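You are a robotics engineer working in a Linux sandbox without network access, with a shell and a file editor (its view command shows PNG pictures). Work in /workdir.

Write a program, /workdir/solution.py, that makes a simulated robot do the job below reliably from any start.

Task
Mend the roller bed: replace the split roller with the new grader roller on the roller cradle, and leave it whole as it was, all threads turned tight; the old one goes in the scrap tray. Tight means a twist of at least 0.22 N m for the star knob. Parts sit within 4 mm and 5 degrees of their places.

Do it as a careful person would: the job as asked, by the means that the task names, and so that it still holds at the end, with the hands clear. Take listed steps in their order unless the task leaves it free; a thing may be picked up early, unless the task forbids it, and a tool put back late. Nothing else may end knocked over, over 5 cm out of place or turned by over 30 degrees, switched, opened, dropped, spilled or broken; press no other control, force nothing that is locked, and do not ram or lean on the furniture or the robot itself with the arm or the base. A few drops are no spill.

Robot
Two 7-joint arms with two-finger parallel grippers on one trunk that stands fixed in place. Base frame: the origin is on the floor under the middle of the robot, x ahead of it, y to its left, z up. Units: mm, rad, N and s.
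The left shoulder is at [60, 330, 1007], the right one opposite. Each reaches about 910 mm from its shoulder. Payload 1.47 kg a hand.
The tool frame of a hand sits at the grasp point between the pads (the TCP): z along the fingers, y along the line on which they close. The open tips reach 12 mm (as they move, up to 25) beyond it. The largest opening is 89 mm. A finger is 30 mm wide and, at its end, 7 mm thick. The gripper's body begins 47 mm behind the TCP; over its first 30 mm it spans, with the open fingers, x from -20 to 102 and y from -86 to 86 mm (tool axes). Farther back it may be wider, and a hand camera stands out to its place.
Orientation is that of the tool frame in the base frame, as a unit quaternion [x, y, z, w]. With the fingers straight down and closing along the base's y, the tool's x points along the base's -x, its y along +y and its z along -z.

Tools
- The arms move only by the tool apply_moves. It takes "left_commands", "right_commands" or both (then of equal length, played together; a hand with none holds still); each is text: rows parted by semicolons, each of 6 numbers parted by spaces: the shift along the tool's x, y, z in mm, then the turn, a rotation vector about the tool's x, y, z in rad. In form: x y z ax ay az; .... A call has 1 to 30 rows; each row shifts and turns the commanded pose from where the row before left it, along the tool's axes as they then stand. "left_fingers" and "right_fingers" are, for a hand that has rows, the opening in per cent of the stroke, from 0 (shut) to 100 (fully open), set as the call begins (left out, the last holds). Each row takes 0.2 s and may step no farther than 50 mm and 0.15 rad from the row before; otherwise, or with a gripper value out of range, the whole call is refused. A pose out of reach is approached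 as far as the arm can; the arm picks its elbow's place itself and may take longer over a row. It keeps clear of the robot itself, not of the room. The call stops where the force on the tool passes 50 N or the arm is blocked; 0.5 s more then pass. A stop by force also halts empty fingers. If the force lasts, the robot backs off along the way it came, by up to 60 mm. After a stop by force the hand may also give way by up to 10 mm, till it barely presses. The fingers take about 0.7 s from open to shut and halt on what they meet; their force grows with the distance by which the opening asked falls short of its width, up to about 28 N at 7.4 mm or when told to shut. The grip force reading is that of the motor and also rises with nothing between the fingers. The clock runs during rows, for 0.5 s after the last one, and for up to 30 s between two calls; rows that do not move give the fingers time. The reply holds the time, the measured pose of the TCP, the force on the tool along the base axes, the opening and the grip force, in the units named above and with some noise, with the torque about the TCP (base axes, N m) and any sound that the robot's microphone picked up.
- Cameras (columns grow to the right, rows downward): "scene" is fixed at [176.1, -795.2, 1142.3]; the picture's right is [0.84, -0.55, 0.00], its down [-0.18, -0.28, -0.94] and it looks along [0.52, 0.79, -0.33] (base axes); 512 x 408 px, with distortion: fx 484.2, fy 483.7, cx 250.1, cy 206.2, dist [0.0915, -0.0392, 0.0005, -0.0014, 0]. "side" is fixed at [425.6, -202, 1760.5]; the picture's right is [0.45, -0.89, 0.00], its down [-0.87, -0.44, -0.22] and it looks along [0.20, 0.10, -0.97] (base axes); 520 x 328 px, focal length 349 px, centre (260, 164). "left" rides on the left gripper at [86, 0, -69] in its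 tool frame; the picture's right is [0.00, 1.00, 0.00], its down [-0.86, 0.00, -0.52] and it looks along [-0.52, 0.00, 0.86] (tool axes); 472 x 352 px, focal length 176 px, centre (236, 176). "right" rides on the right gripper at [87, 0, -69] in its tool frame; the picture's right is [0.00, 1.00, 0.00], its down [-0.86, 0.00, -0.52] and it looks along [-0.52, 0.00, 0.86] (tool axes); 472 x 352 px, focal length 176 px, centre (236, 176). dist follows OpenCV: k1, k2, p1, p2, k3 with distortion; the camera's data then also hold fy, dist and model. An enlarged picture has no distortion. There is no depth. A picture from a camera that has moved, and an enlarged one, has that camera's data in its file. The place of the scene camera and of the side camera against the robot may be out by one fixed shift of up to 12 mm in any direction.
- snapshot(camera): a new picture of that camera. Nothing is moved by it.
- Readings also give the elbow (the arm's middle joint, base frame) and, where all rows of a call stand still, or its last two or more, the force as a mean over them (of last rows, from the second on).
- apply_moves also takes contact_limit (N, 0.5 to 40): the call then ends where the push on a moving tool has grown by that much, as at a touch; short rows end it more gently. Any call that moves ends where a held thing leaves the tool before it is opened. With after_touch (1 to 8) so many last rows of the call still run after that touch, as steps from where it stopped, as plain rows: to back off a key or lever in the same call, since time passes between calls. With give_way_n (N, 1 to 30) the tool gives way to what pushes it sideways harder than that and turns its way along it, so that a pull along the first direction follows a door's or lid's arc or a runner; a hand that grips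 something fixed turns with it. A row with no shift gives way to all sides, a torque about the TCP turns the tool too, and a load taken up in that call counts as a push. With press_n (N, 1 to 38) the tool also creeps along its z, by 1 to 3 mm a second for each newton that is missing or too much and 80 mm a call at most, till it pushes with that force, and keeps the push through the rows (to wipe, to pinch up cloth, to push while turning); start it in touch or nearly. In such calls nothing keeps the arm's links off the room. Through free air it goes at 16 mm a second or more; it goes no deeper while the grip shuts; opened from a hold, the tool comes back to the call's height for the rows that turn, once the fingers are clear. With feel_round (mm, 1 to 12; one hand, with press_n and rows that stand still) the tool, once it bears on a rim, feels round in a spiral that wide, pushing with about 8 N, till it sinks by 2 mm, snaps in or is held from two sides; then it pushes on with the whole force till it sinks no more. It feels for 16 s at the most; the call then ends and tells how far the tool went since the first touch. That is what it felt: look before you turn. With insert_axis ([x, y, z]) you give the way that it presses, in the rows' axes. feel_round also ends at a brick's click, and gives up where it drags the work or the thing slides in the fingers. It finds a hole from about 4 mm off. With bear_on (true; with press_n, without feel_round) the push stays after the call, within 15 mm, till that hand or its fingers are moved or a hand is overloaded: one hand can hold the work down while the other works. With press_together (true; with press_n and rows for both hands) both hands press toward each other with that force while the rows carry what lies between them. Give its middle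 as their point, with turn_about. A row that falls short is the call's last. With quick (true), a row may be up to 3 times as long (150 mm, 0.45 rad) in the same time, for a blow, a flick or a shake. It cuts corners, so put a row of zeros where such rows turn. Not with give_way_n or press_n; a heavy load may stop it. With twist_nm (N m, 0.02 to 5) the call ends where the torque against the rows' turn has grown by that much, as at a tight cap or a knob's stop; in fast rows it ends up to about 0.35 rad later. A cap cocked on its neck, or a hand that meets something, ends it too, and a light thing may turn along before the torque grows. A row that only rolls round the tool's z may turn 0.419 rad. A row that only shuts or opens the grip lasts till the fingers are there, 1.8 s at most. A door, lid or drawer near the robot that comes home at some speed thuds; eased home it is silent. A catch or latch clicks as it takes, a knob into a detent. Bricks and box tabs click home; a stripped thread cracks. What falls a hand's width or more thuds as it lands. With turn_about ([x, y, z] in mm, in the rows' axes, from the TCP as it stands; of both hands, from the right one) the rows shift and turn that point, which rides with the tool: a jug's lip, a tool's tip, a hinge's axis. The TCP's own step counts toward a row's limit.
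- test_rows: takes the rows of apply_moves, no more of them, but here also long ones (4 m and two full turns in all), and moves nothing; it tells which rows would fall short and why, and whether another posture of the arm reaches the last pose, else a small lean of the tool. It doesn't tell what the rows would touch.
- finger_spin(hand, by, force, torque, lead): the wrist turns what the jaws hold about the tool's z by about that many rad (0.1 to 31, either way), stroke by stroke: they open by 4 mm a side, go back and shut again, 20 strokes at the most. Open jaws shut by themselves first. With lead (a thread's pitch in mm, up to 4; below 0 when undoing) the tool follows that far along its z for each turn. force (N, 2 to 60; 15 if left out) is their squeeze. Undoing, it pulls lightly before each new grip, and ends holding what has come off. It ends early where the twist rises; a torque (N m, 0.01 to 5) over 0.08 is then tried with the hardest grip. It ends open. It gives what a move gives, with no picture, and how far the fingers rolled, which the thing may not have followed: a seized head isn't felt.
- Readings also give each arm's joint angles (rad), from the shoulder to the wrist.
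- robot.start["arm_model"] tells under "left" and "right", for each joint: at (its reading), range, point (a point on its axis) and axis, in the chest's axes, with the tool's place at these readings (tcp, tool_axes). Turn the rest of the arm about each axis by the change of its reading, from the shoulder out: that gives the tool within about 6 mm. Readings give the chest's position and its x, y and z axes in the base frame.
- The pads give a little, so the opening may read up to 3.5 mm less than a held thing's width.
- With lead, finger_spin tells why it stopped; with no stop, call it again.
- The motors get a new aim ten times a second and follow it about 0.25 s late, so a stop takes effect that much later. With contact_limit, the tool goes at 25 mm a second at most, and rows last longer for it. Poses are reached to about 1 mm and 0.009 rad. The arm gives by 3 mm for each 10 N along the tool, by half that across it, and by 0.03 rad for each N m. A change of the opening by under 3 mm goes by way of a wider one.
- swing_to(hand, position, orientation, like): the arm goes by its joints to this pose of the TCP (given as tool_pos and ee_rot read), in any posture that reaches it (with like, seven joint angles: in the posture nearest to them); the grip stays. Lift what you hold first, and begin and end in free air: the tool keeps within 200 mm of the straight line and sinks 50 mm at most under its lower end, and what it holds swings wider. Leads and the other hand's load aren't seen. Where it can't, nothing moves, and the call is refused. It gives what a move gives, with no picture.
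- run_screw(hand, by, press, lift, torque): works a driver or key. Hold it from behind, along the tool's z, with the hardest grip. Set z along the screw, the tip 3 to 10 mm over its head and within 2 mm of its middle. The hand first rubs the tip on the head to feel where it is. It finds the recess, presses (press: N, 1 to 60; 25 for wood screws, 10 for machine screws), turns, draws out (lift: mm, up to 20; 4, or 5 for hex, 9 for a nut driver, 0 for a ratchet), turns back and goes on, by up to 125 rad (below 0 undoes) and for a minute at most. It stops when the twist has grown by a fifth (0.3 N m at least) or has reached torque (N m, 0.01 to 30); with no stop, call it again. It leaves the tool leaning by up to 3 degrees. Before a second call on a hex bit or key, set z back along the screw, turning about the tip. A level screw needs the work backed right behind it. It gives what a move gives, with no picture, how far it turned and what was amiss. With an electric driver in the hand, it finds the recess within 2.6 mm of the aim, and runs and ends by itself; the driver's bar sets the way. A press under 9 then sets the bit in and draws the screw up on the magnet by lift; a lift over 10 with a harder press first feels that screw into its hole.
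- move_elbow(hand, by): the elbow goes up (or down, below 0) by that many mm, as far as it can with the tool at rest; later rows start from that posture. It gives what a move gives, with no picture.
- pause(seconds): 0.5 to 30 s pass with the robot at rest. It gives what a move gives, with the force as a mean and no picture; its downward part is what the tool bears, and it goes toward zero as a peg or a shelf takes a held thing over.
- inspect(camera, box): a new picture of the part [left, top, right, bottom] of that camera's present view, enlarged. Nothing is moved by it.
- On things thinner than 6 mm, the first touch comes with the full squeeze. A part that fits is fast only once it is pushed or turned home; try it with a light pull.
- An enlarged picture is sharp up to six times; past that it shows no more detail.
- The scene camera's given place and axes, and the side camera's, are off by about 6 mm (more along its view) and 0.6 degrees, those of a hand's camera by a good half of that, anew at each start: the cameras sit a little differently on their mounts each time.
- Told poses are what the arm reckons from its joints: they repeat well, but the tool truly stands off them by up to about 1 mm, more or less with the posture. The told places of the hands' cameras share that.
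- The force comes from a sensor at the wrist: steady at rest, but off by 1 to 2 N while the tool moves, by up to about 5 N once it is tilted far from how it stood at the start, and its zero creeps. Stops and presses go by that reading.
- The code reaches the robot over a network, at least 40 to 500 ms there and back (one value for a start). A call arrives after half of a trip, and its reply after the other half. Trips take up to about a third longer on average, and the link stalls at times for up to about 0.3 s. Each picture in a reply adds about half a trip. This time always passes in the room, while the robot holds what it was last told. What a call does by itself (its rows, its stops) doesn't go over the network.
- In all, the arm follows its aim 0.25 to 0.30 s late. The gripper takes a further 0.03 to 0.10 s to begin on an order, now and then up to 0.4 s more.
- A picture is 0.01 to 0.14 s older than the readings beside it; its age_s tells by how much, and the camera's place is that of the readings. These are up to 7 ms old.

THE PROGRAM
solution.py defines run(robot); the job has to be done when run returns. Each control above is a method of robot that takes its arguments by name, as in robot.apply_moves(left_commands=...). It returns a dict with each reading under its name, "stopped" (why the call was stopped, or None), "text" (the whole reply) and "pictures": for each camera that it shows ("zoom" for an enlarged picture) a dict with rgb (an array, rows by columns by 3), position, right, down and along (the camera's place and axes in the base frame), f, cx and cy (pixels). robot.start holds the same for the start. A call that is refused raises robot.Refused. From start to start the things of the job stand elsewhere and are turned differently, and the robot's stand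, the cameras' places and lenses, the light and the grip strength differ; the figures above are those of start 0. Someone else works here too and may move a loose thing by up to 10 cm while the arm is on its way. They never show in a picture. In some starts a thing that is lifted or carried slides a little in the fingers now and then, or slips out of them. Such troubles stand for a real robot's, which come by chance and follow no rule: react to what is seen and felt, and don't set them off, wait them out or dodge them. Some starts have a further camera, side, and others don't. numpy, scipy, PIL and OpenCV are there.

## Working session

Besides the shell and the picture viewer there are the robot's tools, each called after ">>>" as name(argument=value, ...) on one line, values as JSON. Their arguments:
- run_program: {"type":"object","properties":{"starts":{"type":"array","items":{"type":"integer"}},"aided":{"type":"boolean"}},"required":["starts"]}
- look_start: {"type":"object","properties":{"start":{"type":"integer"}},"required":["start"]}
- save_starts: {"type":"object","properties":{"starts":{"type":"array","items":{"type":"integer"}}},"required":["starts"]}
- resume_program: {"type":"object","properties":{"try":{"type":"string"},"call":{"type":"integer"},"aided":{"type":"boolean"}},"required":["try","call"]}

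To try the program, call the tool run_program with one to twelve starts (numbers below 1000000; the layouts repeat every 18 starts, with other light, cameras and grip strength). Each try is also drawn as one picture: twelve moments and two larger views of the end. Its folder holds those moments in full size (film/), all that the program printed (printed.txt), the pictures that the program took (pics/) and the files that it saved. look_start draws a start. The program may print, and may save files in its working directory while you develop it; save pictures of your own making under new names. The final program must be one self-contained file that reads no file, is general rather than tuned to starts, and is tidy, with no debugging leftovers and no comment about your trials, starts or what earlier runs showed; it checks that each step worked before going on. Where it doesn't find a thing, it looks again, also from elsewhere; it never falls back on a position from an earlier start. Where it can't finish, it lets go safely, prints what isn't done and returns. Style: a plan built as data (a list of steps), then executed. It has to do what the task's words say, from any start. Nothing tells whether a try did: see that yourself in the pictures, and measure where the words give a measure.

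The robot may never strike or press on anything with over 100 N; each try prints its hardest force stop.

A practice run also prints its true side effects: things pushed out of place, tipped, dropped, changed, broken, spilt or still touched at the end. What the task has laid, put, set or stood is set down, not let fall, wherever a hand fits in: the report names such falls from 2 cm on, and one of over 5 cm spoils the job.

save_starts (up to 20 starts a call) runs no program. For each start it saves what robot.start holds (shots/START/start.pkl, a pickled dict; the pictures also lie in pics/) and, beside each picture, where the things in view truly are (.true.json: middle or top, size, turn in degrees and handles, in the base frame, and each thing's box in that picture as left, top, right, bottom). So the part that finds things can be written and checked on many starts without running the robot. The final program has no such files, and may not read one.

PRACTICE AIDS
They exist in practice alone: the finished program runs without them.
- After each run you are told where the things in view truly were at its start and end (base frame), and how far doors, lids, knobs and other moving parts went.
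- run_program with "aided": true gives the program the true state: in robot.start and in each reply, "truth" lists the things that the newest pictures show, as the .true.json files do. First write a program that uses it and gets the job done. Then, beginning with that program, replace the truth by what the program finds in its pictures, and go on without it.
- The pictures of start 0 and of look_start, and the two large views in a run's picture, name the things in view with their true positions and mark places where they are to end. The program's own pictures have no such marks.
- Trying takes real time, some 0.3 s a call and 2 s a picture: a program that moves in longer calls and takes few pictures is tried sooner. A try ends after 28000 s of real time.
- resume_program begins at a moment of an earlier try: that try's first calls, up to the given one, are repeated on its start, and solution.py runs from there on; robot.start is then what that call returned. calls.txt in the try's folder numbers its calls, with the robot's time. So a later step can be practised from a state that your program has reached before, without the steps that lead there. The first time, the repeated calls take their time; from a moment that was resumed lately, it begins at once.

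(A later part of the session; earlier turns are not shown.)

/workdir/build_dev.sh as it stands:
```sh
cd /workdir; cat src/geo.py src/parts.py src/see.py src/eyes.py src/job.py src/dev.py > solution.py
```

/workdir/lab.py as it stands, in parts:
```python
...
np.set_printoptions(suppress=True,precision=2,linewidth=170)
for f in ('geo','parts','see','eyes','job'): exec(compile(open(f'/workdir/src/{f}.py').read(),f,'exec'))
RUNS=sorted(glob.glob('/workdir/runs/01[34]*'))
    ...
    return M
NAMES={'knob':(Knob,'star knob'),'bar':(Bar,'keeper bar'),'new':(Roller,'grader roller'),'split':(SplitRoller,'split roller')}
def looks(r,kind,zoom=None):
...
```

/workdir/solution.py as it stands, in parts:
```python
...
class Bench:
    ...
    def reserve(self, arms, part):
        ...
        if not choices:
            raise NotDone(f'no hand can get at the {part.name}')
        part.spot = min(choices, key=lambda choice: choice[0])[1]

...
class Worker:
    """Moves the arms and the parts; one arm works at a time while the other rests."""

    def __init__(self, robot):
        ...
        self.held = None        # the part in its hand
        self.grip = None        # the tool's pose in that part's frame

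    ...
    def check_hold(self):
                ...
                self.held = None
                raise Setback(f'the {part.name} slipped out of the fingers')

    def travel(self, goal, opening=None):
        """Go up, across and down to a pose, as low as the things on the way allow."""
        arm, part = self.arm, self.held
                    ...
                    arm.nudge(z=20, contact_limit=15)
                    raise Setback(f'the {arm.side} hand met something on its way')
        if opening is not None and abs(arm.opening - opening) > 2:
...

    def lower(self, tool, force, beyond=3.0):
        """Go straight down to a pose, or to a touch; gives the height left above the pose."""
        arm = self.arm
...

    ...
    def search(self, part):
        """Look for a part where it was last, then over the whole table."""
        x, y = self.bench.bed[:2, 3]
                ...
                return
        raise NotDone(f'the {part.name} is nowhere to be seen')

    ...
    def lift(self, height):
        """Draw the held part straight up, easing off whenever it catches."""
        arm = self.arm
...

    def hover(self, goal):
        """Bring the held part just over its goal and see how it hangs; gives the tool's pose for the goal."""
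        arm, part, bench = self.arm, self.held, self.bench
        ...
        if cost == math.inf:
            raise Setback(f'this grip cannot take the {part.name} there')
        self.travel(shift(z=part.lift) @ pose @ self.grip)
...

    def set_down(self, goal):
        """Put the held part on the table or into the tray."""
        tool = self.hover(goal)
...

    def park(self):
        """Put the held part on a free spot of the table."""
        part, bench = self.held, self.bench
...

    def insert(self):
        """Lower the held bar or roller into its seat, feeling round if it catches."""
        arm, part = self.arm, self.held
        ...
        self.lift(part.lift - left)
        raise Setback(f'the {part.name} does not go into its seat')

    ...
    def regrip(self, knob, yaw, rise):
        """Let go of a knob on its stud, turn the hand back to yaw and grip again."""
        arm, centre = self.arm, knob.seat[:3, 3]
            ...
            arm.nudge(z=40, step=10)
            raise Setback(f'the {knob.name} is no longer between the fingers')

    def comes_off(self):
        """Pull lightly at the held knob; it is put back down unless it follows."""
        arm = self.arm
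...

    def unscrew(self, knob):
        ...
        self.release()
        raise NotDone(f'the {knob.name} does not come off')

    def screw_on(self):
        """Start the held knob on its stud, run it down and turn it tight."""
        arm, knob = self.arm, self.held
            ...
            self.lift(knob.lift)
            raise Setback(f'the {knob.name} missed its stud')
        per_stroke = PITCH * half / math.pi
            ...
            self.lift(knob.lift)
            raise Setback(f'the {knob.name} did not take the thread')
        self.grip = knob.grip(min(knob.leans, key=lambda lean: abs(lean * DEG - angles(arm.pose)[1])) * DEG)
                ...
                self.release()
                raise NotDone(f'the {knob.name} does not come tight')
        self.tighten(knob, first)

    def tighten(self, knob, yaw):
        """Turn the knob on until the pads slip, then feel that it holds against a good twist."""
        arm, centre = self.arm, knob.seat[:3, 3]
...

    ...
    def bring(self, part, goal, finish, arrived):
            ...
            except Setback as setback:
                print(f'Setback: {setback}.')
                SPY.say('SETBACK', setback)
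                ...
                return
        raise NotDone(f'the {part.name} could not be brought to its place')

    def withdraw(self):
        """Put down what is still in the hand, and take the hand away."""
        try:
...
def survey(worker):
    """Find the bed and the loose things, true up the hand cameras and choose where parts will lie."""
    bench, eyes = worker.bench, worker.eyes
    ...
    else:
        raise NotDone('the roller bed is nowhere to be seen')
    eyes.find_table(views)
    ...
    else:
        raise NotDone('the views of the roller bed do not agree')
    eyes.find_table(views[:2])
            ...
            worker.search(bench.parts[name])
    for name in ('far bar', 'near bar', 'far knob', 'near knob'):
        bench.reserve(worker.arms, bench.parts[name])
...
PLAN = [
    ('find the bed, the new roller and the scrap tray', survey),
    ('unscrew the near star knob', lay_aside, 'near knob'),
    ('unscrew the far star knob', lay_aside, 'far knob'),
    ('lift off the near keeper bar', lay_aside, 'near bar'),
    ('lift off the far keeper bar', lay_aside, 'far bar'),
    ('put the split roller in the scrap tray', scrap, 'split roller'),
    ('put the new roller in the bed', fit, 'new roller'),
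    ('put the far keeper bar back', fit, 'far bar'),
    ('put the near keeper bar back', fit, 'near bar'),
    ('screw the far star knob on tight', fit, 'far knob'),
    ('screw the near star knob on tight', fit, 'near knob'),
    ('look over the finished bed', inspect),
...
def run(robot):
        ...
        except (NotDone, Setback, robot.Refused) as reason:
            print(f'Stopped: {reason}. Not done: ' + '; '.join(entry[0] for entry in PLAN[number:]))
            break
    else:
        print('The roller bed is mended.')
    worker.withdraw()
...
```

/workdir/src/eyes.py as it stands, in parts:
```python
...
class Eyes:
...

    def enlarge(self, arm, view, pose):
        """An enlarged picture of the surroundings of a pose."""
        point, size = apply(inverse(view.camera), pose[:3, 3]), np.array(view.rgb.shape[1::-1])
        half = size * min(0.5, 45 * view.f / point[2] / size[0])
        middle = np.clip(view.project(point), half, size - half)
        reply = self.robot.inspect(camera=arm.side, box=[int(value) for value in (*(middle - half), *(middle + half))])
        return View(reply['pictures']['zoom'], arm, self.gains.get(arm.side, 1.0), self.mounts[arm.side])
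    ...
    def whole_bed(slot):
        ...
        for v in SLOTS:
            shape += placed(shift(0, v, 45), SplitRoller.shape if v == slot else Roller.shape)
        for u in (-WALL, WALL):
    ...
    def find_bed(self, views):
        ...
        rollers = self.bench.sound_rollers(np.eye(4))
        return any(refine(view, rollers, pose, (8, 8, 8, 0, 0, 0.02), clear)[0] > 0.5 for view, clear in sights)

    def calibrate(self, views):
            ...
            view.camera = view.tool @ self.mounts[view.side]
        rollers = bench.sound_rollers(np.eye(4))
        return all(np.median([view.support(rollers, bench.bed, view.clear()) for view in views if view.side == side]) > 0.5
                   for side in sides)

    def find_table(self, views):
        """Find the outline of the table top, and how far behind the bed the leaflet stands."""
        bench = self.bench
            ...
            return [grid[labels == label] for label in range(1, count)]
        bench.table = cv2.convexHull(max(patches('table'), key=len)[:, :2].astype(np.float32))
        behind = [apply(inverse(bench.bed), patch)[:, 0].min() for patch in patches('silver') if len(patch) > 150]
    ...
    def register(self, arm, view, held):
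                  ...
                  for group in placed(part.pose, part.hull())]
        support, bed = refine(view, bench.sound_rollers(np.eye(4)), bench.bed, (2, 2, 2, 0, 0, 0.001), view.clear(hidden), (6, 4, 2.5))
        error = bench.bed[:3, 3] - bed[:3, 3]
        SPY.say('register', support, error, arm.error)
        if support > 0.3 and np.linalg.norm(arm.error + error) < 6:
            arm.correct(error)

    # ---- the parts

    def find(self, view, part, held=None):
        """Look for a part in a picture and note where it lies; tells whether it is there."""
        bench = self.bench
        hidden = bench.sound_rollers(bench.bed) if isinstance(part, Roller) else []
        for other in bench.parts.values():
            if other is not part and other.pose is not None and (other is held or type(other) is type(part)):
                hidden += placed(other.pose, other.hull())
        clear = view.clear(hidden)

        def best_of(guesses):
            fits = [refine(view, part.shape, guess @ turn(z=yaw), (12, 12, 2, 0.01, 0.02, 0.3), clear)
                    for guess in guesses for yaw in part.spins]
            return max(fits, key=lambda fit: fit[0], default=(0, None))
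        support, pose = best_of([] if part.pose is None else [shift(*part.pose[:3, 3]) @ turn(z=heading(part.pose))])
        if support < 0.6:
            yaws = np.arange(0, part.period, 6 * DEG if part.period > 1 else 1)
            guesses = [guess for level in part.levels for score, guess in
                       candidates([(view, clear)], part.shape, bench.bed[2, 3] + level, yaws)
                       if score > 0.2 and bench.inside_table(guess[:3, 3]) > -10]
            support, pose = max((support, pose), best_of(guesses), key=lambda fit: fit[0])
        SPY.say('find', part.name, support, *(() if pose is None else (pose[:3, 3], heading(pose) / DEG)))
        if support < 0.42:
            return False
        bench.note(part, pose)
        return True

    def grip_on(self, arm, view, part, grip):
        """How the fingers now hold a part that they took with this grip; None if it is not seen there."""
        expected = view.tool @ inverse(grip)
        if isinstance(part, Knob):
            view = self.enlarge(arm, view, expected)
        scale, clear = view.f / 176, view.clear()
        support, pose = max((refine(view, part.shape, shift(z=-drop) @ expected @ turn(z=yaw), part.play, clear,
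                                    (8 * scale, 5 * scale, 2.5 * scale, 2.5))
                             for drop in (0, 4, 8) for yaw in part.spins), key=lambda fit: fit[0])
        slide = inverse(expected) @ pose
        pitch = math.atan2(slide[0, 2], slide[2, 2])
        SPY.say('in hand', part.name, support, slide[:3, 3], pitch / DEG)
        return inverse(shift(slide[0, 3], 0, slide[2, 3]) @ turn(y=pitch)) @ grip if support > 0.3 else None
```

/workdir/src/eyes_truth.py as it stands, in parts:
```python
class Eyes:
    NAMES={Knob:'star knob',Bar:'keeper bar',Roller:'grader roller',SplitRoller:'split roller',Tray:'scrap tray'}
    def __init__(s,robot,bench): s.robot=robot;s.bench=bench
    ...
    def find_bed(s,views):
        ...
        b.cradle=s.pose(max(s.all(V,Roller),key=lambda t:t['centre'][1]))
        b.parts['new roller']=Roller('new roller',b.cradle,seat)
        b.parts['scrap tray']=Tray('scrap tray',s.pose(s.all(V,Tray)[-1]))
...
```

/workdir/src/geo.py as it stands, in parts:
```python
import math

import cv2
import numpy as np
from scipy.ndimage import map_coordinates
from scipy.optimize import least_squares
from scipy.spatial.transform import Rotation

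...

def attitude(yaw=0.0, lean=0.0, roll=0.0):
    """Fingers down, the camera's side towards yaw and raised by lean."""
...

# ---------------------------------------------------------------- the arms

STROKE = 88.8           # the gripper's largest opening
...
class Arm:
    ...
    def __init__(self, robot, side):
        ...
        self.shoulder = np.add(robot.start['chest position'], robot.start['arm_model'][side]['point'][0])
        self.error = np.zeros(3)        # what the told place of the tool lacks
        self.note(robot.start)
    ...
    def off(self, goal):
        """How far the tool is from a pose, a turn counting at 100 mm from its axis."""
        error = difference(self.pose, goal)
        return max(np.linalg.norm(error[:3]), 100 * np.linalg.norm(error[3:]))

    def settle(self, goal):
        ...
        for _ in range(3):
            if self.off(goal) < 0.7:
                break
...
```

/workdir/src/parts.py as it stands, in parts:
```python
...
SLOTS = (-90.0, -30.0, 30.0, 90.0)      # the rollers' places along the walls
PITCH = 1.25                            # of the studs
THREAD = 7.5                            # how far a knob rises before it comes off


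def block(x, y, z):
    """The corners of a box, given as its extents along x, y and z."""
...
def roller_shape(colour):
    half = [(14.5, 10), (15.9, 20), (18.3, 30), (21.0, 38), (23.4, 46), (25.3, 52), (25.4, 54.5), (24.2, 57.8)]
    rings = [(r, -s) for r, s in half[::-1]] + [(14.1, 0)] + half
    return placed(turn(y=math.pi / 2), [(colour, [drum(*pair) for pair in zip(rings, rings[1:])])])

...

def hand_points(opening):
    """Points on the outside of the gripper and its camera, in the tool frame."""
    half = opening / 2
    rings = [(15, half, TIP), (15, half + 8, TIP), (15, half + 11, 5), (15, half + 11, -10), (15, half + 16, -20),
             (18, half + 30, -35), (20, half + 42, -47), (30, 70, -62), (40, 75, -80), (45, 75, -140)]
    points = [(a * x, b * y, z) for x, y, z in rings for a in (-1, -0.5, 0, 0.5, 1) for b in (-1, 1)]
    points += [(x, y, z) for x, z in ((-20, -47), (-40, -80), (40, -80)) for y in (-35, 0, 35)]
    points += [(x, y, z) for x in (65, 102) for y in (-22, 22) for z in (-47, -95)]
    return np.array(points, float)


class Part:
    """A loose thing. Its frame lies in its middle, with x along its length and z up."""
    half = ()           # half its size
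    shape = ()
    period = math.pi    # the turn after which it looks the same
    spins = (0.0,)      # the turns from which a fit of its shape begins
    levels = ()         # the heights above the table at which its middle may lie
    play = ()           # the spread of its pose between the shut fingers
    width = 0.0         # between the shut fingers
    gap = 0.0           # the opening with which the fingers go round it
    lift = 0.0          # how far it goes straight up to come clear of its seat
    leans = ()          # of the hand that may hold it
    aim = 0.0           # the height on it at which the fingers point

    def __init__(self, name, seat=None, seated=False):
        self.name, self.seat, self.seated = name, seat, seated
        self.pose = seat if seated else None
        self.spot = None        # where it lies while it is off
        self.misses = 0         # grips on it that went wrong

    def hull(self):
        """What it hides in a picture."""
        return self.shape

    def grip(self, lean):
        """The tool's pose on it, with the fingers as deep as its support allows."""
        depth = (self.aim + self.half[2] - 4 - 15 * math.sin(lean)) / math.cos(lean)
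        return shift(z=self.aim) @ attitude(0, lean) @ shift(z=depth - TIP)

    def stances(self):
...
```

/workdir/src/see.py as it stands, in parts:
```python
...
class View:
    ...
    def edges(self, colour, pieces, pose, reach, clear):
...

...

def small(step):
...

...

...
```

```bash
cd /workdir && mkdir -p /tmp/src_v1 && cp src/*.py /tmp/src_v1/ && python3 - <<'E'
import re
def sub(path, old, new, count=1):
    s=open(path).read()
    assert old in s, (path, old[:60])
    open(path,'w').write(s.replace(old,new,count))

# ---------------- geo
g='src/geo.py'
sub(g,"""import math

import cv2
import numpy as np
from scipy.ndimage import map_coordinates
from scipy.optimize import least_squares
""","""import math
from itertools import product

import cv2
import numpy as np
""")
sub(g,"""# ---------------------------------------------------------------- the arms
""",'''def levelled(pose):
    return shift(*pose[:3, 3]) @ turn(z=heading(pose))


def at_height(pose, z):
    return shift(z=z - pose[2, 3]) @ pose


# ---------------------------------------------------------------- the arms
''')
sub(g,"if self.off(goal) < 0.7:","if self.off(goal) < 0.9:")

# ---------------- parts
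p='src/parts.py'
s=open(p).read()
s=s.replace("""THREAD = 7.5                            # how far a knob rises before it comes off
""","""THREAD = 7.5                            # how far a knob rises before it comes off
PROFILE = ((0, 14.1), (10, 14.5), (20, 15.9), (30, 18.3), (38, 21.0), (46, 23.4), (52, 25.3), (54.5, 25.4),
           (57.8, 24.2))                # a roller's radius, from its middle outwards
""")
s=s.replace("""    half = [(14.5, 10), (15.9, 20), (18.3, 30), (21.0, 38), (23.4, 46), (25.3, 52), (25.4, 54.5), (24.2, 57.8)]
    rings = [(r, -s) for r, s in half[::-1]] + [(14.1, 0)] + half
""","""    rings = [(r, -s) for s, r in PROFILE[:0:-1]] + [(r, s) for s, r in PROFILE]
""")
i=s.index("def hand_points")
s=s[:i]+'''def hand_points(opening):
    """Points on the outside of the gripper, its camera and the wrist, in the tool frame."""
    half = opening / 2
    rings = [(15, half, TIP), (15, half + 8, TIP), (15, half + 9, 14), (15, half + 11, 5), (15, half + 11, -10),
             (15, half + 16, -20), (18, half + 30, -35), (20, half + 42, -47), (30, 70, -62), (40, 75, -80),
             (45, 75, -140), (60, 75, -200), (75, 75, -270)]
    points = [(a * x, b * y, z) for x, y, z in rings for a in (-1, -0.5, 0, 0.5, 1) for b in (-1, 1)]
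    points += [(x, y, z) for x, z in ((-20, -47), (-40, -80), (40, -80), (-45, -140), (-60, -200)) for y in (-35, 0, 35)]
    points += [(x, y, z) for x in (65, 102) for y in (-22, 22) for z in (-47, -95)]
    return np.array(points, float)


class Part:
    """A loose thing. Its frame lies in its middle, with x along its length and z up."""
    half = ()           # half its size
    shape = ()
    yaws = np.arange(0, 180, 6) * DEG   # at which it is looked for
    levels = range(10, 91, 10)          # the heights above the table at which it is looked for
    spins = (0.0,)      # the turns from which a fit of its shape begins
    play = ()           # the spread of its pose between the shut fingers
    width = 0.0         # between the shut fingers
    gap = 0.0           # the opening with which the fingers go round it
    lift = 0.0          # how far it goes straight up to come clear of its seat
    leans = ()          # of the hand that may hold it
    aim = 0.0           # the height on it at which the fingers point
    offsets = (0,)      # where along its length it may be picked up after a fall
    turns = ()          # the turns of its frame that bring two opposite sides to y
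    rests = (0,)        # the tilts about y with which it lies still on the table, the best first

    def __init__(self, name, seat=None, seated=False):
        self.name, self.seat, self.seated = name, seat, seated
        self.pose = seat if seated else None
        self.astray = False     # whether it lies tilted, or on top of something
        self.spot = None        # where it lies while it is off
        self.misses = 0         # grips on it that went wrong

    def hull(self):
        """What it hides in a picture."""
        return self.shape

    def corners(self):
        return np.vstack([piece for _, pieces in self.hull() for piece in pieces])

    def lies(self):
        """The ways in which it may lie, each with the shape that it then shows."""
        return [(turn(y=pitch * DEG), self.shape) for pitch in (0, -14, 14)]

    def resting(self, tilt):
        """Its pose over a point of the table, when it lies there at a tilt."""
        pose = turn(y=tilt * DEG)
        return shift(z=-apply(pose, self.corners())[:, 2].min()) @ pose

    def grip(self, lean):
        """The tool's pose on it, with the fingers as deep as its support allows."""
        depth = (self.aim + self.half[2] - 4 - 15 * math.sin(lean)) / math.cos(lean)
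        return shift(z=self.aim) @ attitude(0, lean) @ shift(z=depth - TIP)

    def stances(self, pose):
        """The poses that serve as well as this one, each with a cost."""
        return [(0.0, pose @ turn(z=yaw)) for yaw in (0, math.pi)]


class Knob(Part):
    half, width, gap, lift, leans, aim = (18.0, 18.0, 12.5), 35.6, 46.0, 20.0, (0, 15, 20, 25, 30, 35), 6.0
    shape, yaws, spins, play = knob_shape(), (0.0,), (0.0, 0.3, 0.6), (5, 0.5, 5, 0.01, 0.08, 0.5)
    turns, rests = [turn(z=yaw * DEG) for yaw in range(0, 360, 15)], (0, 60, -60, 88, -88, 180)

    def lies(self):
        return [(turn(z=yaw * DEG) @ turn(y=tilt * DEG), self.shape) for tilt in (0, 35, 65, 95, 135, 180)
                for yaw in range(0, 360, 60 if tilt % 180 else 360)]

    def stances(self, pose):
        return [(0.0, about(pose[:3, 3], turn(z=yaw * DEG)) @ pose) for yaw in range(0, 360, 20)]


class Bar(Part):
    half, width, gap, lift, leans = (125.0, 8.0, 10.0), 16.0, 22.5, 35.0, (0, 30, 35, 40)
    shape = [('silver', [block((-124.8, 124.8), (-7.8, 7.8), (10,))]),
             ('hole', [drum((radius, 10), x=x) for x, radius in ((-114, 3.45), (0, 4.5), (114, 3.45))])]
    flank = [('silver', [block((-124.8, 124.8), (8,), (-9.8, 9.8))])]
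    play, offsets = (3, 0.5, 3, 0.003, 0.015, 0.005), (0, -20, 20, -40, 40, -60, 60)
    turns = [turn(x=roll * DEG) @ turn(z=yaw * DEG) for roll in range(0, 360, 90) for yaw in (0, 180)]

    def hull(self):
        return [('silver', [block(*((-half, half) for half in self.half))])]

    def lies(self):
        return super().lies() + [(pitch @ turn(x=math.pi / 2), self.flank) for pitch, _ in super().lies()]

    def grip(self, lean):
        """Leaning fingers keep their lowest edge in the middle, between the rollers' ends."""
        return shift(z=-6) @ attitude(0, lean) @ shift(15, 0, -TIP) if lean else super().grip(lean)

    def stances(self, pose):
        """The pins leave the bar play enough to come off and go on slightly rolled."""
        rolls = (0, -1.5, 1.5, -3, 3, -4, 4, -5, 5, -6, 6)
        return [(12 * abs(roll), pose @ turn(z=yaw) @ about((0, 0, -10), turn(x=roll * DEG)))
                for roll in rolls for yaw in (0, math.pi)]


class Roller(Part):
    half, width, gap, lift, leans = (88.0, 25.0, 25.0), 29.4, 42.0, 25.0, (0, 10, 15, 20, 25, 30, 35, 40)
    shape, levels, play = roller_shape('blue'), range(25, 106, 10), (3, 0.5, 3, 0.003, 0.03, 0.005)
    turns = [turn(x=roll * DEG) @ turn(z=yaw * DEG) for roll in range(-45, 46, 15) for yaw in (0, 180)]


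class SplitRoller(Roller):
    shape = roller_shape('grey')


class Tray(Part):
    half, levels = (110.0, 55.0, 20.0), (20,)
    shape = [('yellow', [np.vstack([drum((10, -20), (10, 20), x=x, y=y) for x in (-100, 100) for y in (-45, 45)])])]

    def lies(self):
        return [(np.eye(4), self.shape)]
'''
open(p,'w').write(s)

# ---------------- see
q='src/see.py'
s=open(q).read()
i=s.index("    def support(self, shape, pose, clear):"); j=s.index("def small(step)")
s=s[:i].rstrip()+'''


def support(sights, shape, pose):
    """The share of a shape's outline that the (view, clear) pairs bear out; a glimpse counts for little."""
    shares = []
    for colour, pieces in shape:
        agreed = []
        for view, clear in sights:
            seen = inverse(view.camera) @ pose
            edges = view.edges(colour, pieces, seen, 2.5, clear)
            agreed.extend(edges[:, 7] * np.exp(-(view.misfit(edges, seen) / 1.3) ** 2))
        shares.append(sum(agreed) / (len(agreed) + (3 if colour == 'hole' else 12)))
    return float(np.prod(shares) ** (1 / len(shares)))


'''+s[j:]
i=s.index("def refine("); j=s.index("def ground(")
s=s[:i]+'''def refine(sights, shape, pose, spread, reaches=(8, 5, 2.5, 2.5)):
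    """A pose fitted to some (view, clear) pairs, and how well they bear it out: (support, pose)."""
    seen = [inverse(view.camera) @ pose for view, _ in sights]
    pose = pose @ small(adjust([(view, shape, clear) for view, clear in sights],
                               lambda step: np.array(seen) @ small(step), spread, reaches))
    return support(sights, shape, pose), pose


def best(fits):
    return max(fits, key=lambda fit: fit[0], default=(0.0, None))


'''+s[j:]
s=s.replace("        best = np.arange(len(points)), np.argmax","        pick = np.arange(len(points)), np.argmax").replace("(before - after)[best] / np.minimum((before + after - 2 * here)[best]","(before - after)[pick] / np.minimum((before + after - 2 * here)[pick]").replace("offsets[5:-5][best[1]]","offsets[5:-5][pick[1]]").replace("sure[best]]","sure[pick]]")
s=s.replace("""    best, found = scores.max(axis=0) * region, []
""","""    peaks, found = scores.max(axis=0) * region, []
""").replace("np.argmax(best), best.shape","np.argmax(peaks), peaks.shape").replace("float(best[row, column])","float(peaks[row, column])").replace("cv2.circle(best,","cv2.circle(peaks,")
open(q,'w').write(s)

# ---------------- eyes
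e='src/eyes.py'
s=open(e).read()
s=s.replace('''    def enlarge(self, arm, view, pose):
        """An enlarged picture of the surroundings of a pose."""
        point, size = apply(inverse(view.camera), pose[:3, 3]), np.array(view.rgb.shape[1::-1])
        half = size * min(0.5, 45 * view.f / point[2] / size[0])
        middle = np.clip(view.project(point), half, size - half)
''','''    def enlarge(self, arm, view, pose, times):
        """An enlarged picture of the surroundings of a pose."""
        size = np.array(view.rgb.shape[1::-1])
        half = size / (2 * times)
        middle = np.clip(view.project(apply(inverse(view.camera), pose[:3, 3])), half, size - half)
''')
s=s.replace("return any(refine(view, rollers, pose, (8, 8, 8, 0, 0, 0.02), clear)[0] > 0.5 for view, clear in sights)","return any(refine([sight], rollers, pose, (8, 8, 8, 0, 0, 0.02))[0] > 0.5 for sight in sights)")
s=s.replace("""        return all(np.median([view.support(rollers, bench.bed, view.clear()) for view in views if view.side == side]) > 0.5
                   for side in sides)""","""        return all(support([(view, view.clear()) for view in views if view.side == side], rollers, bench.bed) > 0.5
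                   for side in sides)""")
s=s.replace("""        support, bed = refine(view, bench.sound_rollers(np.eye(4)), bench.bed, (2, 2, 2, 0, 0, 0.001), view.clear(hidden), (6, 4, 2.5))
        error = bench.bed[:3, 3] - bed[:3, 3]
        SPY.say('register', support, error, arm.error)
        if support > 0.3 and np.linalg.norm(arm.error + error) < 6:
""","""        rollers = bench.sound_rollers(np.eye(4))
        share, bed = refine([(view, view.clear(hidden))], rollers, bench.bed, (2, 2, 2, 0, 0, 0.001), (6, 4, 2.5))
        error = (bench.bed - bed)[:3, 3] * (1, 1, 0)
        SPY.say('register', share, (bench.bed - bed)[:3, 3], arm.error)
        if share > 0.3 and np.linalg.norm(arm.error + error) < 4:
""")
i=s.index("    # ---- the parts")
s=s[:i]+'''    # ---- the parts

    def sights(self, views, part, held):
        """Each view with the pixels in which a part may show: neither the hand nor its like is there."""
        bench = self.bench
        hidden = bench.sound_rollers(bench.bed) if type(part) is Roller else []
        for other in bench.parts.values():
            if other is not part and other.pose is not None and (other is held or type(other) is type(part)):
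                hidden += placed(other.pose, other.hull())
        return [(view, view.clear(hidden)) for view in views]

    def confirm(self, view, part):
        """Tell whether a part lies level at about the place where it should, and note just where."""
        sights = self.sights([view], part, None)
        share, pose = best(refine(sights, part.shape, levelled(part.pose) @ turn(z=spin), (8, 8, 0.5, 0.01, 0.01, 0.2))
                           for spin in part.spins)
        SPY.say('confirm', part.name, share, pose[:3, 3], heading(pose) / DEG)
        if share > 0.5:
            self.bench.note(part, pose)
        return share > 0.5

    def find(self, views, part, least, held=None):
        """Look for a part anywhere and in any lie; note its pose if the pictures bear it out well enough."""
        bench, sights = self.bench, self.sights(views, part, held)
        region = bench.on_table(ground(2.5))
        spots = [spot for level in part.levels
                 for spot in candidates(sights, part.shape[:1], bench.bed[2, 3] + level, part.yaws, region=region)]
        starts = []
        for score, spot in sorted(spots, key=lambda spot: -spot[0]):
            if score > 0.15 and len(starts) < 3 and all(distance(spot, start) > 22 for start in starts):
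                starts.append(spot)
        spread = (12, 12, 12, 0.3, 0.3, 0.3) if len(views) > 1 else (12, 12, 4, 0.03, 0.03, 0.3)
        fits = [(*refine(sights, shape, start @ lie, spread, (14, 8, 5, 2.5)), shape)
                for start in starts for lie, shape in part.lies()]
        fits = [refine(sights, shape, pose @ turn(z=spin), spread)
                for _, pose, shape in sorted(fits, key=lambda fit: -fit[0])[:6] for spin in part.spins]
        share, pose = best((share * bench.likely(part, pose), pose) for share, pose in fits)
        SPY.say('find', part.name, len(views), share, *(() if pose is None else (pose[:3, 3], pose[:3, 2], heading(pose) / DEG)))
        if share > least:
            bench.note(part, pose)
        return share > least

    def grip_on(self, arm, view, part, grip):
        """How the fingers now hold a part that they took with this grip; None if it is not seen there."""
        expected, times = view.tool @ inverse(grip), 3 if isinstance(part, Knob) else 1
        if times > 1:
            view = self.enlarge(arm, view, expected, times)
        sights, reaches = [(view, view.clear())], (8 * times, 5 * times, 2.5 * times, 2.5)
        guesses = [shift(z=-drop) @ expected @ turn(y=pitch * DEG) @ turn(z=spin)
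                   for drop in (0, 4, 8) for pitch in (0, -8, 8) for spin in part.spins]
        share, pose = best(refine(sights, part.shape, guess, part.play, reaches) for guess in guesses)
        slide = inverse(expected) @ pose
        pitch = math.atan2(slide[0, 2], slide[2, 2])
        SPY.say('in hand', part.name, share, slide[:3, 3], pitch / DEG)
        return inverse(shift(slide[0, 3], 0, slide[2, 3]) @ turn(y=pitch)) @ grip if share > 0.38 else None
'''
open(e,'w').write(s)
E
python3 - <<'E'
import json,glob
for f in sorted(glob.glob('/workdir/runs/015_start19/pics/*zoom.json'))[:3]: print(json.load(open(f))['f']/176)
E
```

```text
3.6329545454545453
3.748863636363636
3.810227272727273
```

```bash
cd /workdir && wc -l src/*.py && grep -n "def " src/eyes.py src/see.py | cut -c1-110 && diff -q src/job.py /tmp/src_v1/job.py; grep -n "levelled\|at_height" src/geo.py
```

```text
   34 src/dev.py
  166 src/eyes.py
   52 src/eyes_truth.py
  187 src/geo.py
  638 src/job.py
  191 src/parts.py
  187 src/see.py
 1455 total
src/eyes.py:8:    def __init__(self, robot, bench):
src/eyes.py:12:    def look(self, arm):
src/eyes.py:25:    def enlarge(self, arm, view, pose, times):
src/eyes.py:36:    def whole_bed(slot):
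src/eyes.py:46:    def find_bed(self, views):
src/eyes.py:64:    def calibrate(self, views):
src/eyes.py:71:        def unpack(step):
src/eyes.py:75:        def place(step):
src/eyes.py:86:    def find_table(self, views):
src/eyes.py:91:        def patches(colour):
src/eyes.py:100:    def register(self, arm, view, held):
src/eyes.py:114:    def sights(self, views, part, held):
src/eyes.py:123:    def confirm(self, view, part):
src/eyes.py:133:    def find(self, views, part, least, held=None):
src/eyes.py:154:    def grip_on(self, arm, view, part, grip):
src/see.py:8:def ramp(value, low, high):
src/see.py:12:def likeness(rgb, colour):
src/see.py:29:def paint(size, hulls):
src/see.py:37:def sample(image, pixels):
src/see.py:44:    def __init__(self, picture, arm, gain, mount):
src/see.py:50:    def project(self, points):
src/see.py:54:    def clear(self, hidden=()):
src/see.py:59:    def plan(self, colour, points, clear):
src/see.py:64:    def outline(self, pieces):
src/see.py:85:    def edges(self, colour, pieces, pose, reach, clear):
src/see.py:106:    def misfit(self, edges, pose):
src/see.py:111:def support(sights, shape, pose):
src/see.py:124:def small(step):
src/see.py:129:def adjust(targets, place, spread, reaches):
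src/see.py:141:        def misfit(x):
src/see.py:152:def refine(sights, shape, pose, spread, reaches=(8, 5, 2.5, 2.5)):
src/see.py:160:def best(fits):
src/see.py:164:def ground(cell):
src/see.py:169:def candidates(sights, shape, height, yaws, cell=2.5, count=3, region=True):
75:def levelled(pose):
79:def at_height(pose, z):
```

```bash
cd /workdir && cat > src/bench.py <<'E'


# ---------------------------------------------------------------- the room and the choice of grips

class Bench:
    """What is known of the table and the things on it."""

    def __init__(self):
        self.bed = None         # the bed's frame: on the table under its middle, x along the rollers
        self.slot = None        # the split roller's place along the walls
        self.table = None       # the lines that bound the table top
        self.back = None        # how far behind the bed's middle the leaflet begins
        self.parts = {}
        self.cradle = None      # the new roller's pose on the cradle
        self.blocked = []       # spots where something unseen was felt
        self.failed = []        # (arm, tool pose) of grips that went wrong

    @property
    def level(self):
        """The height of the table top."""
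        return self.bed[2, 3]

    def furnish(self):
        """Enter the parts; those that belong to the bed have their places from it."""
        slot = self.bed @ shift(0, self.slot, AXLE)
        parts = [SplitRoller('split roller', slot, True), Roller('new roller', slot), Tray('scrap tray')]
        for side, u in (('near', -WALL), ('far', WALL)):
            parts.append(Knob(f'{side} knob', self.bed @ shift(u, 0, 82.5), True))
            parts.append(Bar(f'{side} bar', self.bed @ shift(u, 0, 60) @ turn(z=math.pi / 2), True))
        self.parts = {part.name: part for part in parts}

    def sound_rollers(self, bed):
        """The shape of the rollers that stay in the bed."""
        poses = [bed @ shift(0, v, AXLE) for v in SLOTS if v != self.slot]
        return merged([group for pose in poses for group in placed(pose, Roller.shape)])

    # ---- where things lie

    def inside_table(self, points):
        """How far points lie from the table's edge (below 0: beyond it)."""
        return -(points[..., :2] @ self.table[:, :2].T + self.table[:, 2]).max(axis=-1)

    def in_front(self, points):
        """Which points lie over the table and not behind the leaflet."""
        return (self.inside_table(points) > -10) & (apply(inverse(self.bed), points)[..., 0] < self.back + 30)

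    def supports(self, part, pose):
        """What a part at this pose lies in or on, the part itself included."""
        def within(frame, half):
            return frame is not None and np.all(np.abs(apply(inverse(frame), pose[:3, 3])[:2]) < half[:2])
        found, tray = [part], self.parts['scrap tray']
        if part.in_seat(pose):
            found += ['frame'] + [other for other in self.parts.values() if other.seated]
        places = (('bed', self.bed, (100, 135)), ('cradle', self.cradle, (95, 115)), (tray, tray.pose, tray.half))
        return found + [name for name, frame, half in places if within(frame, half)]

    def borne(self, part, pose):
        """Whether anything would bear a part at this pose."""
        lowest = apply(pose, part.corners())[:, 2].min() - self.level
        if type(part) is Roller and abs(pose[2, 3] - self.level - AXLE) < 6:
            return True
        return lowest > -5 and (lowest < 5 or self.clearance(apply(pose, box_points(part.half)), [part]) < 5)

    def note(self, part, pose):
        """Enter where a part was seen. Level and close to its seat, the table or the cradle, it lies there."""
        supports, height = self.supports(part, pose), pose[2, 3] - self.level
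        lying = part.half[2] + TRAY_FLOOR * (self.parts['scrap tray'] in supports[1:])
        part.seated, part.astray = part.in_seat(pose), False
        if part.seated:
            part.pose = at_height(part.seat, pose[2, 3]) if distance(pose, part.seat) > 4 else part.seat
        elif isinstance(part, Tray):
            part.pose = at_height(levelled(pose), self.level + part.half[2])
        elif part.upright(pose) and abs(height - lying) < 5:
            part.pose = at_height(levelled(pose), self.level + lying)
        elif part.upright(pose) and type(part) is Roller and abs(height - AXLE) < 6 and 'bed' not in supports:
            part.pose = self.cradle = at_height(levelled(pose), self.level + AXLE)
        else:
            lowest = apply(pose, part.corners())[:, 2].min() - self.level
            part.pose, part.astray = shift(z=-lowest if lowest < 3 else 0) @ pose, True

    def clearance(self, points, ignore=()):
        """How far the points stay from all things, and from the stand-up leaflet behind the bed."""
        parts = [part for part in self.parts.values() if part not in ignore and part.pose is not None]
        rollers = [part.pose for part in parts if isinstance(part, Roller) and part.seated]
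        boxes = [(part.pose, part.half) for part in parts if not (isinstance(part, Roller) and part.seated)]
        boxes += [(spot, (25, 25, 25)) for spot in self.blocked]
        if 'cradle' not in ignore and self.cradle is not None:
            boxes.append((self.cradle @ shift(z=-25), (95, 115, 30)))
        if 'frame' not in ignore:
            boxes += [(self.bed, (90, 143, 6))] + [(self.bed @ shift(u), (5, 5, 80)) for u in (-WALL, WALL)]
        if 'bed' not in ignore:
            boxes.append((self.bed, (88, 125, 70)))
        elif 'frame' not in ignore:
            rollers += [self.bed @ shift(0, v, AXLE) for v in SLOTS if v != self.slot]
            boxes += [(self.bed @ shift(u), (8, 122, 50)) for u in (-WALL, WALL)]
            boxes += [(self.bed @ shift(u, v), (3, 3, 66)) for u in (-WALL, WALL) for v in (-114, 114)]
        local = apply(inverse(self.bed), points)
        gaps = [self.back + 0.4 * local[:, 2] - local[:, 0]]
        for pose, half in boxes:
            gaps.append(np.linalg.norm(np.maximum(np.abs(apply(inverse(pose), points)) - half, 0), axis=1))
        for pose in rollers:
            x, y, z = np.abs(apply(inverse(pose), points)).T
            beyond = np.hypot(y, z) - np.interp(x, *zip(*PROFILE)), x - PROFILE[-1][0]
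            gaps.append(np.linalg.norm(np.maximum(beyond, 0), axis=0))
        return np.min(gaps)

    # ---- grips

    def strain(self, arm, tool, lift):
        """What speaks against an arm at this pose: reach, a hand that points aside, earlier misses."""
        spare = min(arm.spare(tool), arm.spare(shift(z=lift) @ tool))
        if spare < 0:
            return math.inf
        yaw, lean, _ = angles(tool)
        aside = abs(wrap(yaw - arm.bearing(tool))) / DEG
        misses = sum(other is arm and separation(tool, missed) < 18 for other, missed in self.failed)
        return aside * (0.1 + 2 * max(0, lean - 42 * DEG)) + 2 * max(0, 15 - spare) + 25 * misses

    def crowding(self, points, ignore):
        """What speaks against a hand among the things, with these points on its outside."""
        room = self.clearance(points, ignore) if points[:, 2].min() > self.level + 1.5 else 0
        return 4 * max(0, 15 - room) if room > 1 else math.inf

    def stroke(self, arm, knob, grip):
        """How far, either side of its bearing, the hand can turn a knob on its stud."""
        top = shift(*knob.seat[:3, 3]) @ shift(z=THREAD + knob.lift)
        reached = 0.0
        for half in np.arange(20, 141, 5) * DEG:
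            if min(arm.spare(top @ turn(z=arm.bearing(top) + side * half) @ grip) for side in (-1, 1)) < 10:
                break
            reached = half
        return reached

    def stance(self, arm, part, grip, pose):
        """The best way for this arm and grip to have the part at a pose: (cost, the part's pose)."""
        if isinstance(part, Knob) and part.in_seat(pose):
            half = self.stroke(arm, part, grip)
            pose = shift(*pose[:3, 3]) @ turn(z=arm.bearing(pose) + (-half if part.seated else half))
            return (140 - half / DEG + self.strain(arm, pose @ grip, 0) if half > 30 * DEG else math.inf), pose
        hand, ignore = hand_points(part.gap + 4), self.supports(part, pose)
        choices = [(cost + self.strain(arm, stance @ grip, part.lift), stance) for cost, stance in part.stances(pose)]
        return cheapest(choices, lambda stance: self.crowding(apply(stance @ grip, hand), ignore))

    def ways(self, arms, part, *poses):
        """The arms and grips that serve all the poses, best first: (cost, arm, grip)."""
        found = []
        for arm, lean in product(arms, part.leans):
            grip = part.grip(lean * DEG)
            cost = 0.8 * lean + sum(self.stance(arm, part, grip, pose)[0] for pose in poses)
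            if cost < math.inf:
                found.append((cost, arm, grip))
        return sorted(found, key=lambda way: way[0])

    def rescue(self, arms, part):
        """The best way to pick up a part that lies anyhow, so as to lay it down nearer to upright.

        Gives (arm, the part's pose, grip), or None."""
        hand, ignore = hand_points(part.width + 11), self.supports(part, part.pose)
        rests, choices = [(abs(tilt), part.resting(tilt)) for tilt in part.rests], []
        for pose in (part.pose @ frame for frame in part.turns):
            yaw, roll = math.atan2(-pose[0, 1], pose[1, 1]), math.asin(np.clip(pose[2, 1], -1, 1))
            for lean in (0, -15, 15, -25, 30, 45, 60, 67) if abs(roll) < 47 * DEG else ():
                pointing = attitude(yaw, lean * DEG, roll)
                for offset, side, (rank, depth) in product(part.offsets, (0, -11, 11), enumerate(part.depths)):
                    tool = shift(*apply(pose, (offset, 0, part.aim))) @ pointing @ shift(side, 0, depth - TIP)
                    grip = inverse(pose) @ tool
                    tilts = [tilt for tilt, rest in rests if apply(rest @ grip, hand)[:, 2].min() > 1.7]
                    if tilts:
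                        cost = 3 * tilts[0] + 0.3 * abs(lean) + abs(roll) / DEG + 0.5 * (abs(offset) + abs(side))
                        choices += [(cost + 8 * rank, (arm, pose, grip)) for arm in arms]

        def extra(way):
            arm, tool = way[0], way[1] @ way[2]
            return self.strain(arm, tool, part.lift) + self.crowding(apply(tool, hand), ignore)
        return cheapest(choices, extra)[1]

    # ---- places on the table

    def detour(self, start, spot):
        """The way to a spot, counted longer the nearer the spot is to the table's edge."""
        return distance(start, spot) + 10 * max(0, 85 - self.inside_table(spot[:3, 3]))

    def free_spot(self, arm, part, grip):
        """The nearest free place on the table for the part, as upright as this grip allows."""
        others = [other for other in self.parts.values() if other is not part and other.spot is not None]
        body, hand = box_points(part.half), hand_points(part.gap + 4)

        def extra(pose):
            points = apply(pose, body)
            room = self.clearance(points, [part])
            if room < 16 or self.inside_table(points).min() < 20 or any(
                    other.needs(other.spot, points) or part.needs(pose, apply(other.spot, box_points(other.half)))
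                    for other in others):
                return math.inf
            cramped = 0 if part.upright(pose) else 10 * max(0, 70 - room)
            return cramped + 10 * max(0, self.stance(arm, part, grip, pose)[0] - 20)
        for rest in map(part.resting, part.rests):
            if apply(rest @ grip, hand)[:, 2].min() > 1.5:
                start = part.seat if part.upright(rest) else part.pose
                poses = [self.bed @ shift(u, v) @ turn(z=yaw) @ rest for u in range(-130, 131, 13)
                         for v in range(-624, 625, 12) for yaw in part.headings]
                spot = cheapest([(self.detour(start, pose), pose) for pose in poses], extra)[1]
                if spot is not None:
                    return spot
        raise NotDone(f'no free place for the {part.name}')

    def reserve(self, arms, part):
        """Choose where a seated part will lie while it is off."""
        choices = []
        for arm in arms:
            for cost, _, grip in self.ways([arm], part, part.seat)[:1]:
                spot = self.free_spot(arm, part, grip)
                choices.append((cost + 0.15 * self.detour(part.seat, spot), spot))
        if not choices:
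            raise NotDone(f'no hand can get at the {part.name}')
        part.spot = min(choices, key=lambda choice: choice[0])[1]


def cheapest(choices, extra):
    """Of (cost, choice) pairs, the one that is cheapest with its extra cost; (inf, None) if none will do."""
    found = math.inf, None
    for cost, choice in sorted(choices, key=lambda pair: pair[0]):
        if cost >= found[0]:
            break
        cost += extra(choice)
        if cost < found[0]:
            found = cost, choice
    return found
E
cat > src/job.py <<'E'


# ---------------------------------------------------------------- handling

class Worker:
    """Moves the arms and the parts; one arm works at a time while the other rests."""

    def __init__(self, robot):
        self.robot = robot
        self.arms = [Arm(robot, 'left'), Arm(robot, 'right')]
        self.bench = Bench()
        self.eyes = Eyes(robot, self.bench)
        self.arm = None         # the arm at work
        self.held = None        # the part in its hand
        self.grip = None        # the tool's pose in that part's frame

    # ---- the hand on its way

    def use(self, arm):
        if self.arm not in (None, arm):
            self.rise()
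            self.arm.swing(self.arm.rest)
        self.arm = arm

    def rise(self, height=200):
        """Lift the empty hand straight up, to a height above the table."""
        arm, z = self.arm, self.bench.level + height
        if arm.pose[2, 3] < z:
            arm.follow([arm.within_reach(pose) for pose in arm.line(arm.pose, at_height(arm.pose, z), 30)])

    def check_hold(self):
        part = self.held
        if part is not None:
            part.pose = self.arm.pose @ inverse(self.grip)
            if self.arm.opening < part.width - 6:
                self.held = None
                raise Setback(f'the {part.name} slipped out of the fingers')

    def route(self, goal, points, step, margin):
        """Poses from over the hand to over the goal that keep these points of the tool just clear of things."""
        arm, bench = self.arm, self.bench
        path, heights = [arm.pose] + arm.line(arm.pose, goal, step), []
        for pose in path:
            for z in min(arm.pose[2, 3], goal[2, 3]) + np.arange(0, 200, 4):
                swept = apply(arm.within_reach(at_height(pose, z)), points)
                if swept[:, 2].min() > bench.level + 25 and bench.clearance(swept, [self.held]) > margin:
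                    break
            heights.append(z)
        heights[0], heights[-1] = max(heights[0], arm.pose[2, 3]), max(heights[-1], goal[2, 3])
        apart = np.abs(np.subtract.outer(range(len(path)), range(len(path))))
        heights = np.max(heights - step * np.maximum(apart - 1, 0), axis=1)
        return [arm.within_reach(at_height(pose, z)) for pose, z in zip(path, heights)]

    def travel(self, goal, opening=None):
        """Go up, across and down to a pose, as low as the things on the way allow."""
        arm, part = self.arm, self.held
        points = hand_points(max(arm.opening, opening or 0))
        if part is None:
            if abs(arm.joints[2]) > 0.7:
                self.rise()
                arm.swing(arm.within_reach(at_height(goal, max(arm.pose[2, 3], goal[2, 3]))))
            across = self.route(goal, points, 30, 25)
        else:
            across = self.route(goal, np.vstack([points, apply(inverse(self.grip), box_points(part.half))]), 15, 10)
        legs = (arm.line(arm.pose, across[0], 20), None), (across[1:], opening), (arm.line(across[-1], goal, 20), None)
        for leg, fingers in legs:
            if arm.off(leg[-1]) > 2:
                stopped = arm.follow(leg, fingers)
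                self.check_hold()
                if stopped:
                    arm.nudge(z=20, contact_limit=15)
                    raise Setback(f'the {arm.side} hand met something on its way')
        if opening is not None and abs(arm.opening - opening) > 2:
            arm.follow(opening=opening)

    def align(self, goal):
        """Go a short way through free air, to just this pose."""
        if self.arm.off(goal) > 2:
            self.arm.move(goal, step=15)
        self.check_hold()
        self.arm.settle(goal)

    def lower(self, tool, force, beyond=3.0):
        """Go straight down to a pose, or to a touch; gives the height left above the pose."""
        arm = self.arm
        arm.nudge(z=tool[2, 3] - beyond - arm.pose[2, 3], step=2.5, contact_limit=force)
        self.check_hold()
        return arm.pose[2, 3] - tool[2, 3]

    def lift(self, height):
        """Draw the held part straight up, easing off whenever it catches."""
        arm = self.arm
        top = arm.pose[2, 3] + height
        for _ in range(5):
            stopped = arm.nudge(z=top - arm.pose[2, 3], step=4, contact_limit=16)
            self.check_hold()
            if not stopped:
                return
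            arm.nudge(*(0.12 * arm.force[:2]))
        name = self.held.name
        self.release()
        raise Setback(f'the {name} sticks')

    def release(self):
        part, self.held = self.held, None
        self.arm.follow(opening=part.gap + 2, wait=1)
        self.arm.nudge(z=part.lift, step=8)

    # ---- looking

    def look_down(self, arm, x, y, height, yaw=0.0, lean=30 * DEG):
        """Bring an empty hand's camera over a point of the table."""
        self.use(arm)
        pose = shift(x, y, self.bench.level + height) @ attitude(yaw, lean)
        for _ in range(3):
            pose = arm.within_reach(pose)
        self.travel(pose, opening=STROKE)
        return self.eyes.look(arm)

    def nearer_arm(self, y):
        return min(self.arms, key=lambda arm: abs(y - arm.shoulder[1]) - 250 * (arm is self.arm))

    def locate(self, part):
        """Look from three sides at the place where a part seems to be; tells whether it is there."""
        (x, y), views = part.pose[:2, 3], []
        arm = self.nearer_arm(y)
        for ahead, aside in ((-50, -150), (-170, 0), (-50, 150)):
            views.append(self.look_down(arm, x + ahead, y + arm.sign * aside, 160))
            if isinstance(part, Knob):
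                views[-1] = self.eyes.enlarge(arm, views[-1], part.pose, 2)
        return self.eyes.find(views, part, 0.35)

    def search(self, part):
        """Look for a part where it was last, then over the whole table."""
        places = [(self.bench.bed @ shift(0, v))[:2, 3] for v in (0, -330, 330, -160, 160, -500, 500)]
        if part.pose is not None:
            places = [part.pose[:2, 3]] + sorted(places, key=lambda place: abs(place[1] - part.pose[1, 3]))
        for x, y in places:
            if self.eyes.find([self.look_down(self.nearer_arm(y), x - 80, y, 210)], part, 0.2) and self.locate(part):
                return
        raise NotDone(f'the {part.name} is nowhere to be seen')

    def check(self, part):
        """Look at a part that was just put down; tells whether it lies as it should."""
        self.rise(self.arm.pose[2, 3] + 45 - self.bench.level)
        return not part.astray and self.eyes.confirm(self.eyes.look(self.arm), part)

    # ---- taking and putting

    def seize(self, part, pose, grip):
        """Go in from above with the open fingers and shut them on a part."""
        arm, tool = self.arm, pose @ grip
        above = shift(*28 * (np.array([0, 0, 1]) - tool[2, 1] * tool[:3, 1] * part.astray)) @ tool
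        self.bench.failed.append((arm, tool))
        self.align(above)
        arm.move(tool, step=2.5, contact_limit=6)
        if distance(arm.pose, tool) < 3.5:
            arm.follow(opening=0, wait=1)
            if abs(arm.opening - part.width) < 5:
                self.held, self.grip = part, grip
                self.bench.failed.pop()
                return
            arm.follow(opening=part.gap + 6, wait=1)
        arm.move(above, step=10)
        raise Setback(f'the fingers did not get round the {part.name}')

    def take(self, part, goal, just_seen):
        """Grip a part in a way that suits its goal and lift it clear; tells whether there is such a way."""
        bench = self.bench
        ways = [] if part.astray else bench.ways(self.arms, part, part.pose, *([] if goal is None else [goal]))
        if not ways:
            return False
        _, arm, grip = min(ways, key=lambda way: way[0] - 10 * (way[1] is self.arm))
        self.use(arm)
        planned = bench.stance(arm, part, grip, part.pose)[1]
        self.travel(arm.within_reach(shift(z=70) @ planned @ grip), opening=part.gap + 4 * (not part.seated))
        view = self.eyes.look(arm)
        if part.seated:
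            self.eyes.register(arm, view, None)
        elif not self.eyes.confirm(view, part) and not just_seen:
            raise Setback(f'the {part.name} is not where it was')
        pose = bench.stance(arm, part, grip, part.pose)[1]
        if pose is None:
            raise Setback(f'the {part.name} needs another grip')
        self.seize(part, pose, grip)
        if part.seated and isinstance(part, Knob):
            self.unscrew(part)
        part.seated = False
        self.lift(part.lift)
        return True

    def rescue(self, part):
        """Pick up a part that lies badly, and lay it on the table, upright or nearer to that."""
        way = self.bench.rescue(self.arms, part)
        if way is None:
            raise NotDone(f'no hand can get at the {part.name}')
        arm, pose, grip = way
        on_its_side = isinstance(part, Bar) and abs(pose[:3, 1] @ part.pose[:3, 1]) < 0.5
        SPY.say('rescue', arm.side, angles(pose @ grip) / DEG, 'grip', angles(grip) / DEG, grip[:3, 3], on_its_side)
        self.use(arm)
        self.travel(arm.within_reach(shift(z=50) @ pose @ grip), opening=part.width + 11)
        self.seize(part, pose, grip)
        part.seated = False
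        self.lift(part.lift)
        if on_its_side:
            self.hand_over()
        self.park()

    def hand_over(self):
        """Pass a bar that is held by its top and bottom to the other hand, which takes it by its sides."""
        giver, bar = self.arm, self.held
        taker = next(arm for arm in self.arms if arm is not giver)
        pose = shift(self.bench.bed[0, 3] - 60, 0, self.bench.level + 125) @ turn(x=-giver.sign * math.pi / 4)
        self.travel(pose @ self.grip)
        held_at = apply(self.grip, (0, 0, TIP))[0]
        grip = shift(held_at + (55 if held_at < 10 else -55)) @ bar.grip(0)
        tool = bar.pose @ turn(x=giver.sign * math.pi / 2) @ grip
        taker.move(tool @ shift(z=-40), opening=bar.gap + 8)
        taker.move(tool, step=2.5, contact_limit=6)
        taker.follow(opening=0, wait=1)
        free = taker
        if taker.off(tool) < 6 and abs(taker.opening - bar.width) < 3:
            self.arm, self.grip, free = taker, grip, giver
        free.follow(opening=bar.gap + 8, wait=1)
        free.move(free.pose @ shift(z=-60), step=10)
        free.move(free.rest)
        self.check_hold()
        if free is taker:
            raise Setback(f'the {taker.side} hand did not get hold of the {bar.name}')

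    def hover(self, goal):
        """Bring the held part just over its goal and see how it hangs; gives the tool's pose for the goal."""
        arm, part, bench = self.arm, self.held, self.bench
        pose = bench.stance(arm, part, self.grip, goal)[1]
        if pose is None:
            raise Setback(f'this grip cannot take the {part.name} there')
        self.travel(shift(z=part.lift) @ pose @ self.grip)
        for _ in range(3):
            view, before = self.eyes.look(arm), self.grip
            self.check_hold()
            self.grip = self.eyes.grip_on(arm, view, part, before)
            self.check_hold()
            if part.in_seat(goal):
                self.eyes.register(arm, view, part)
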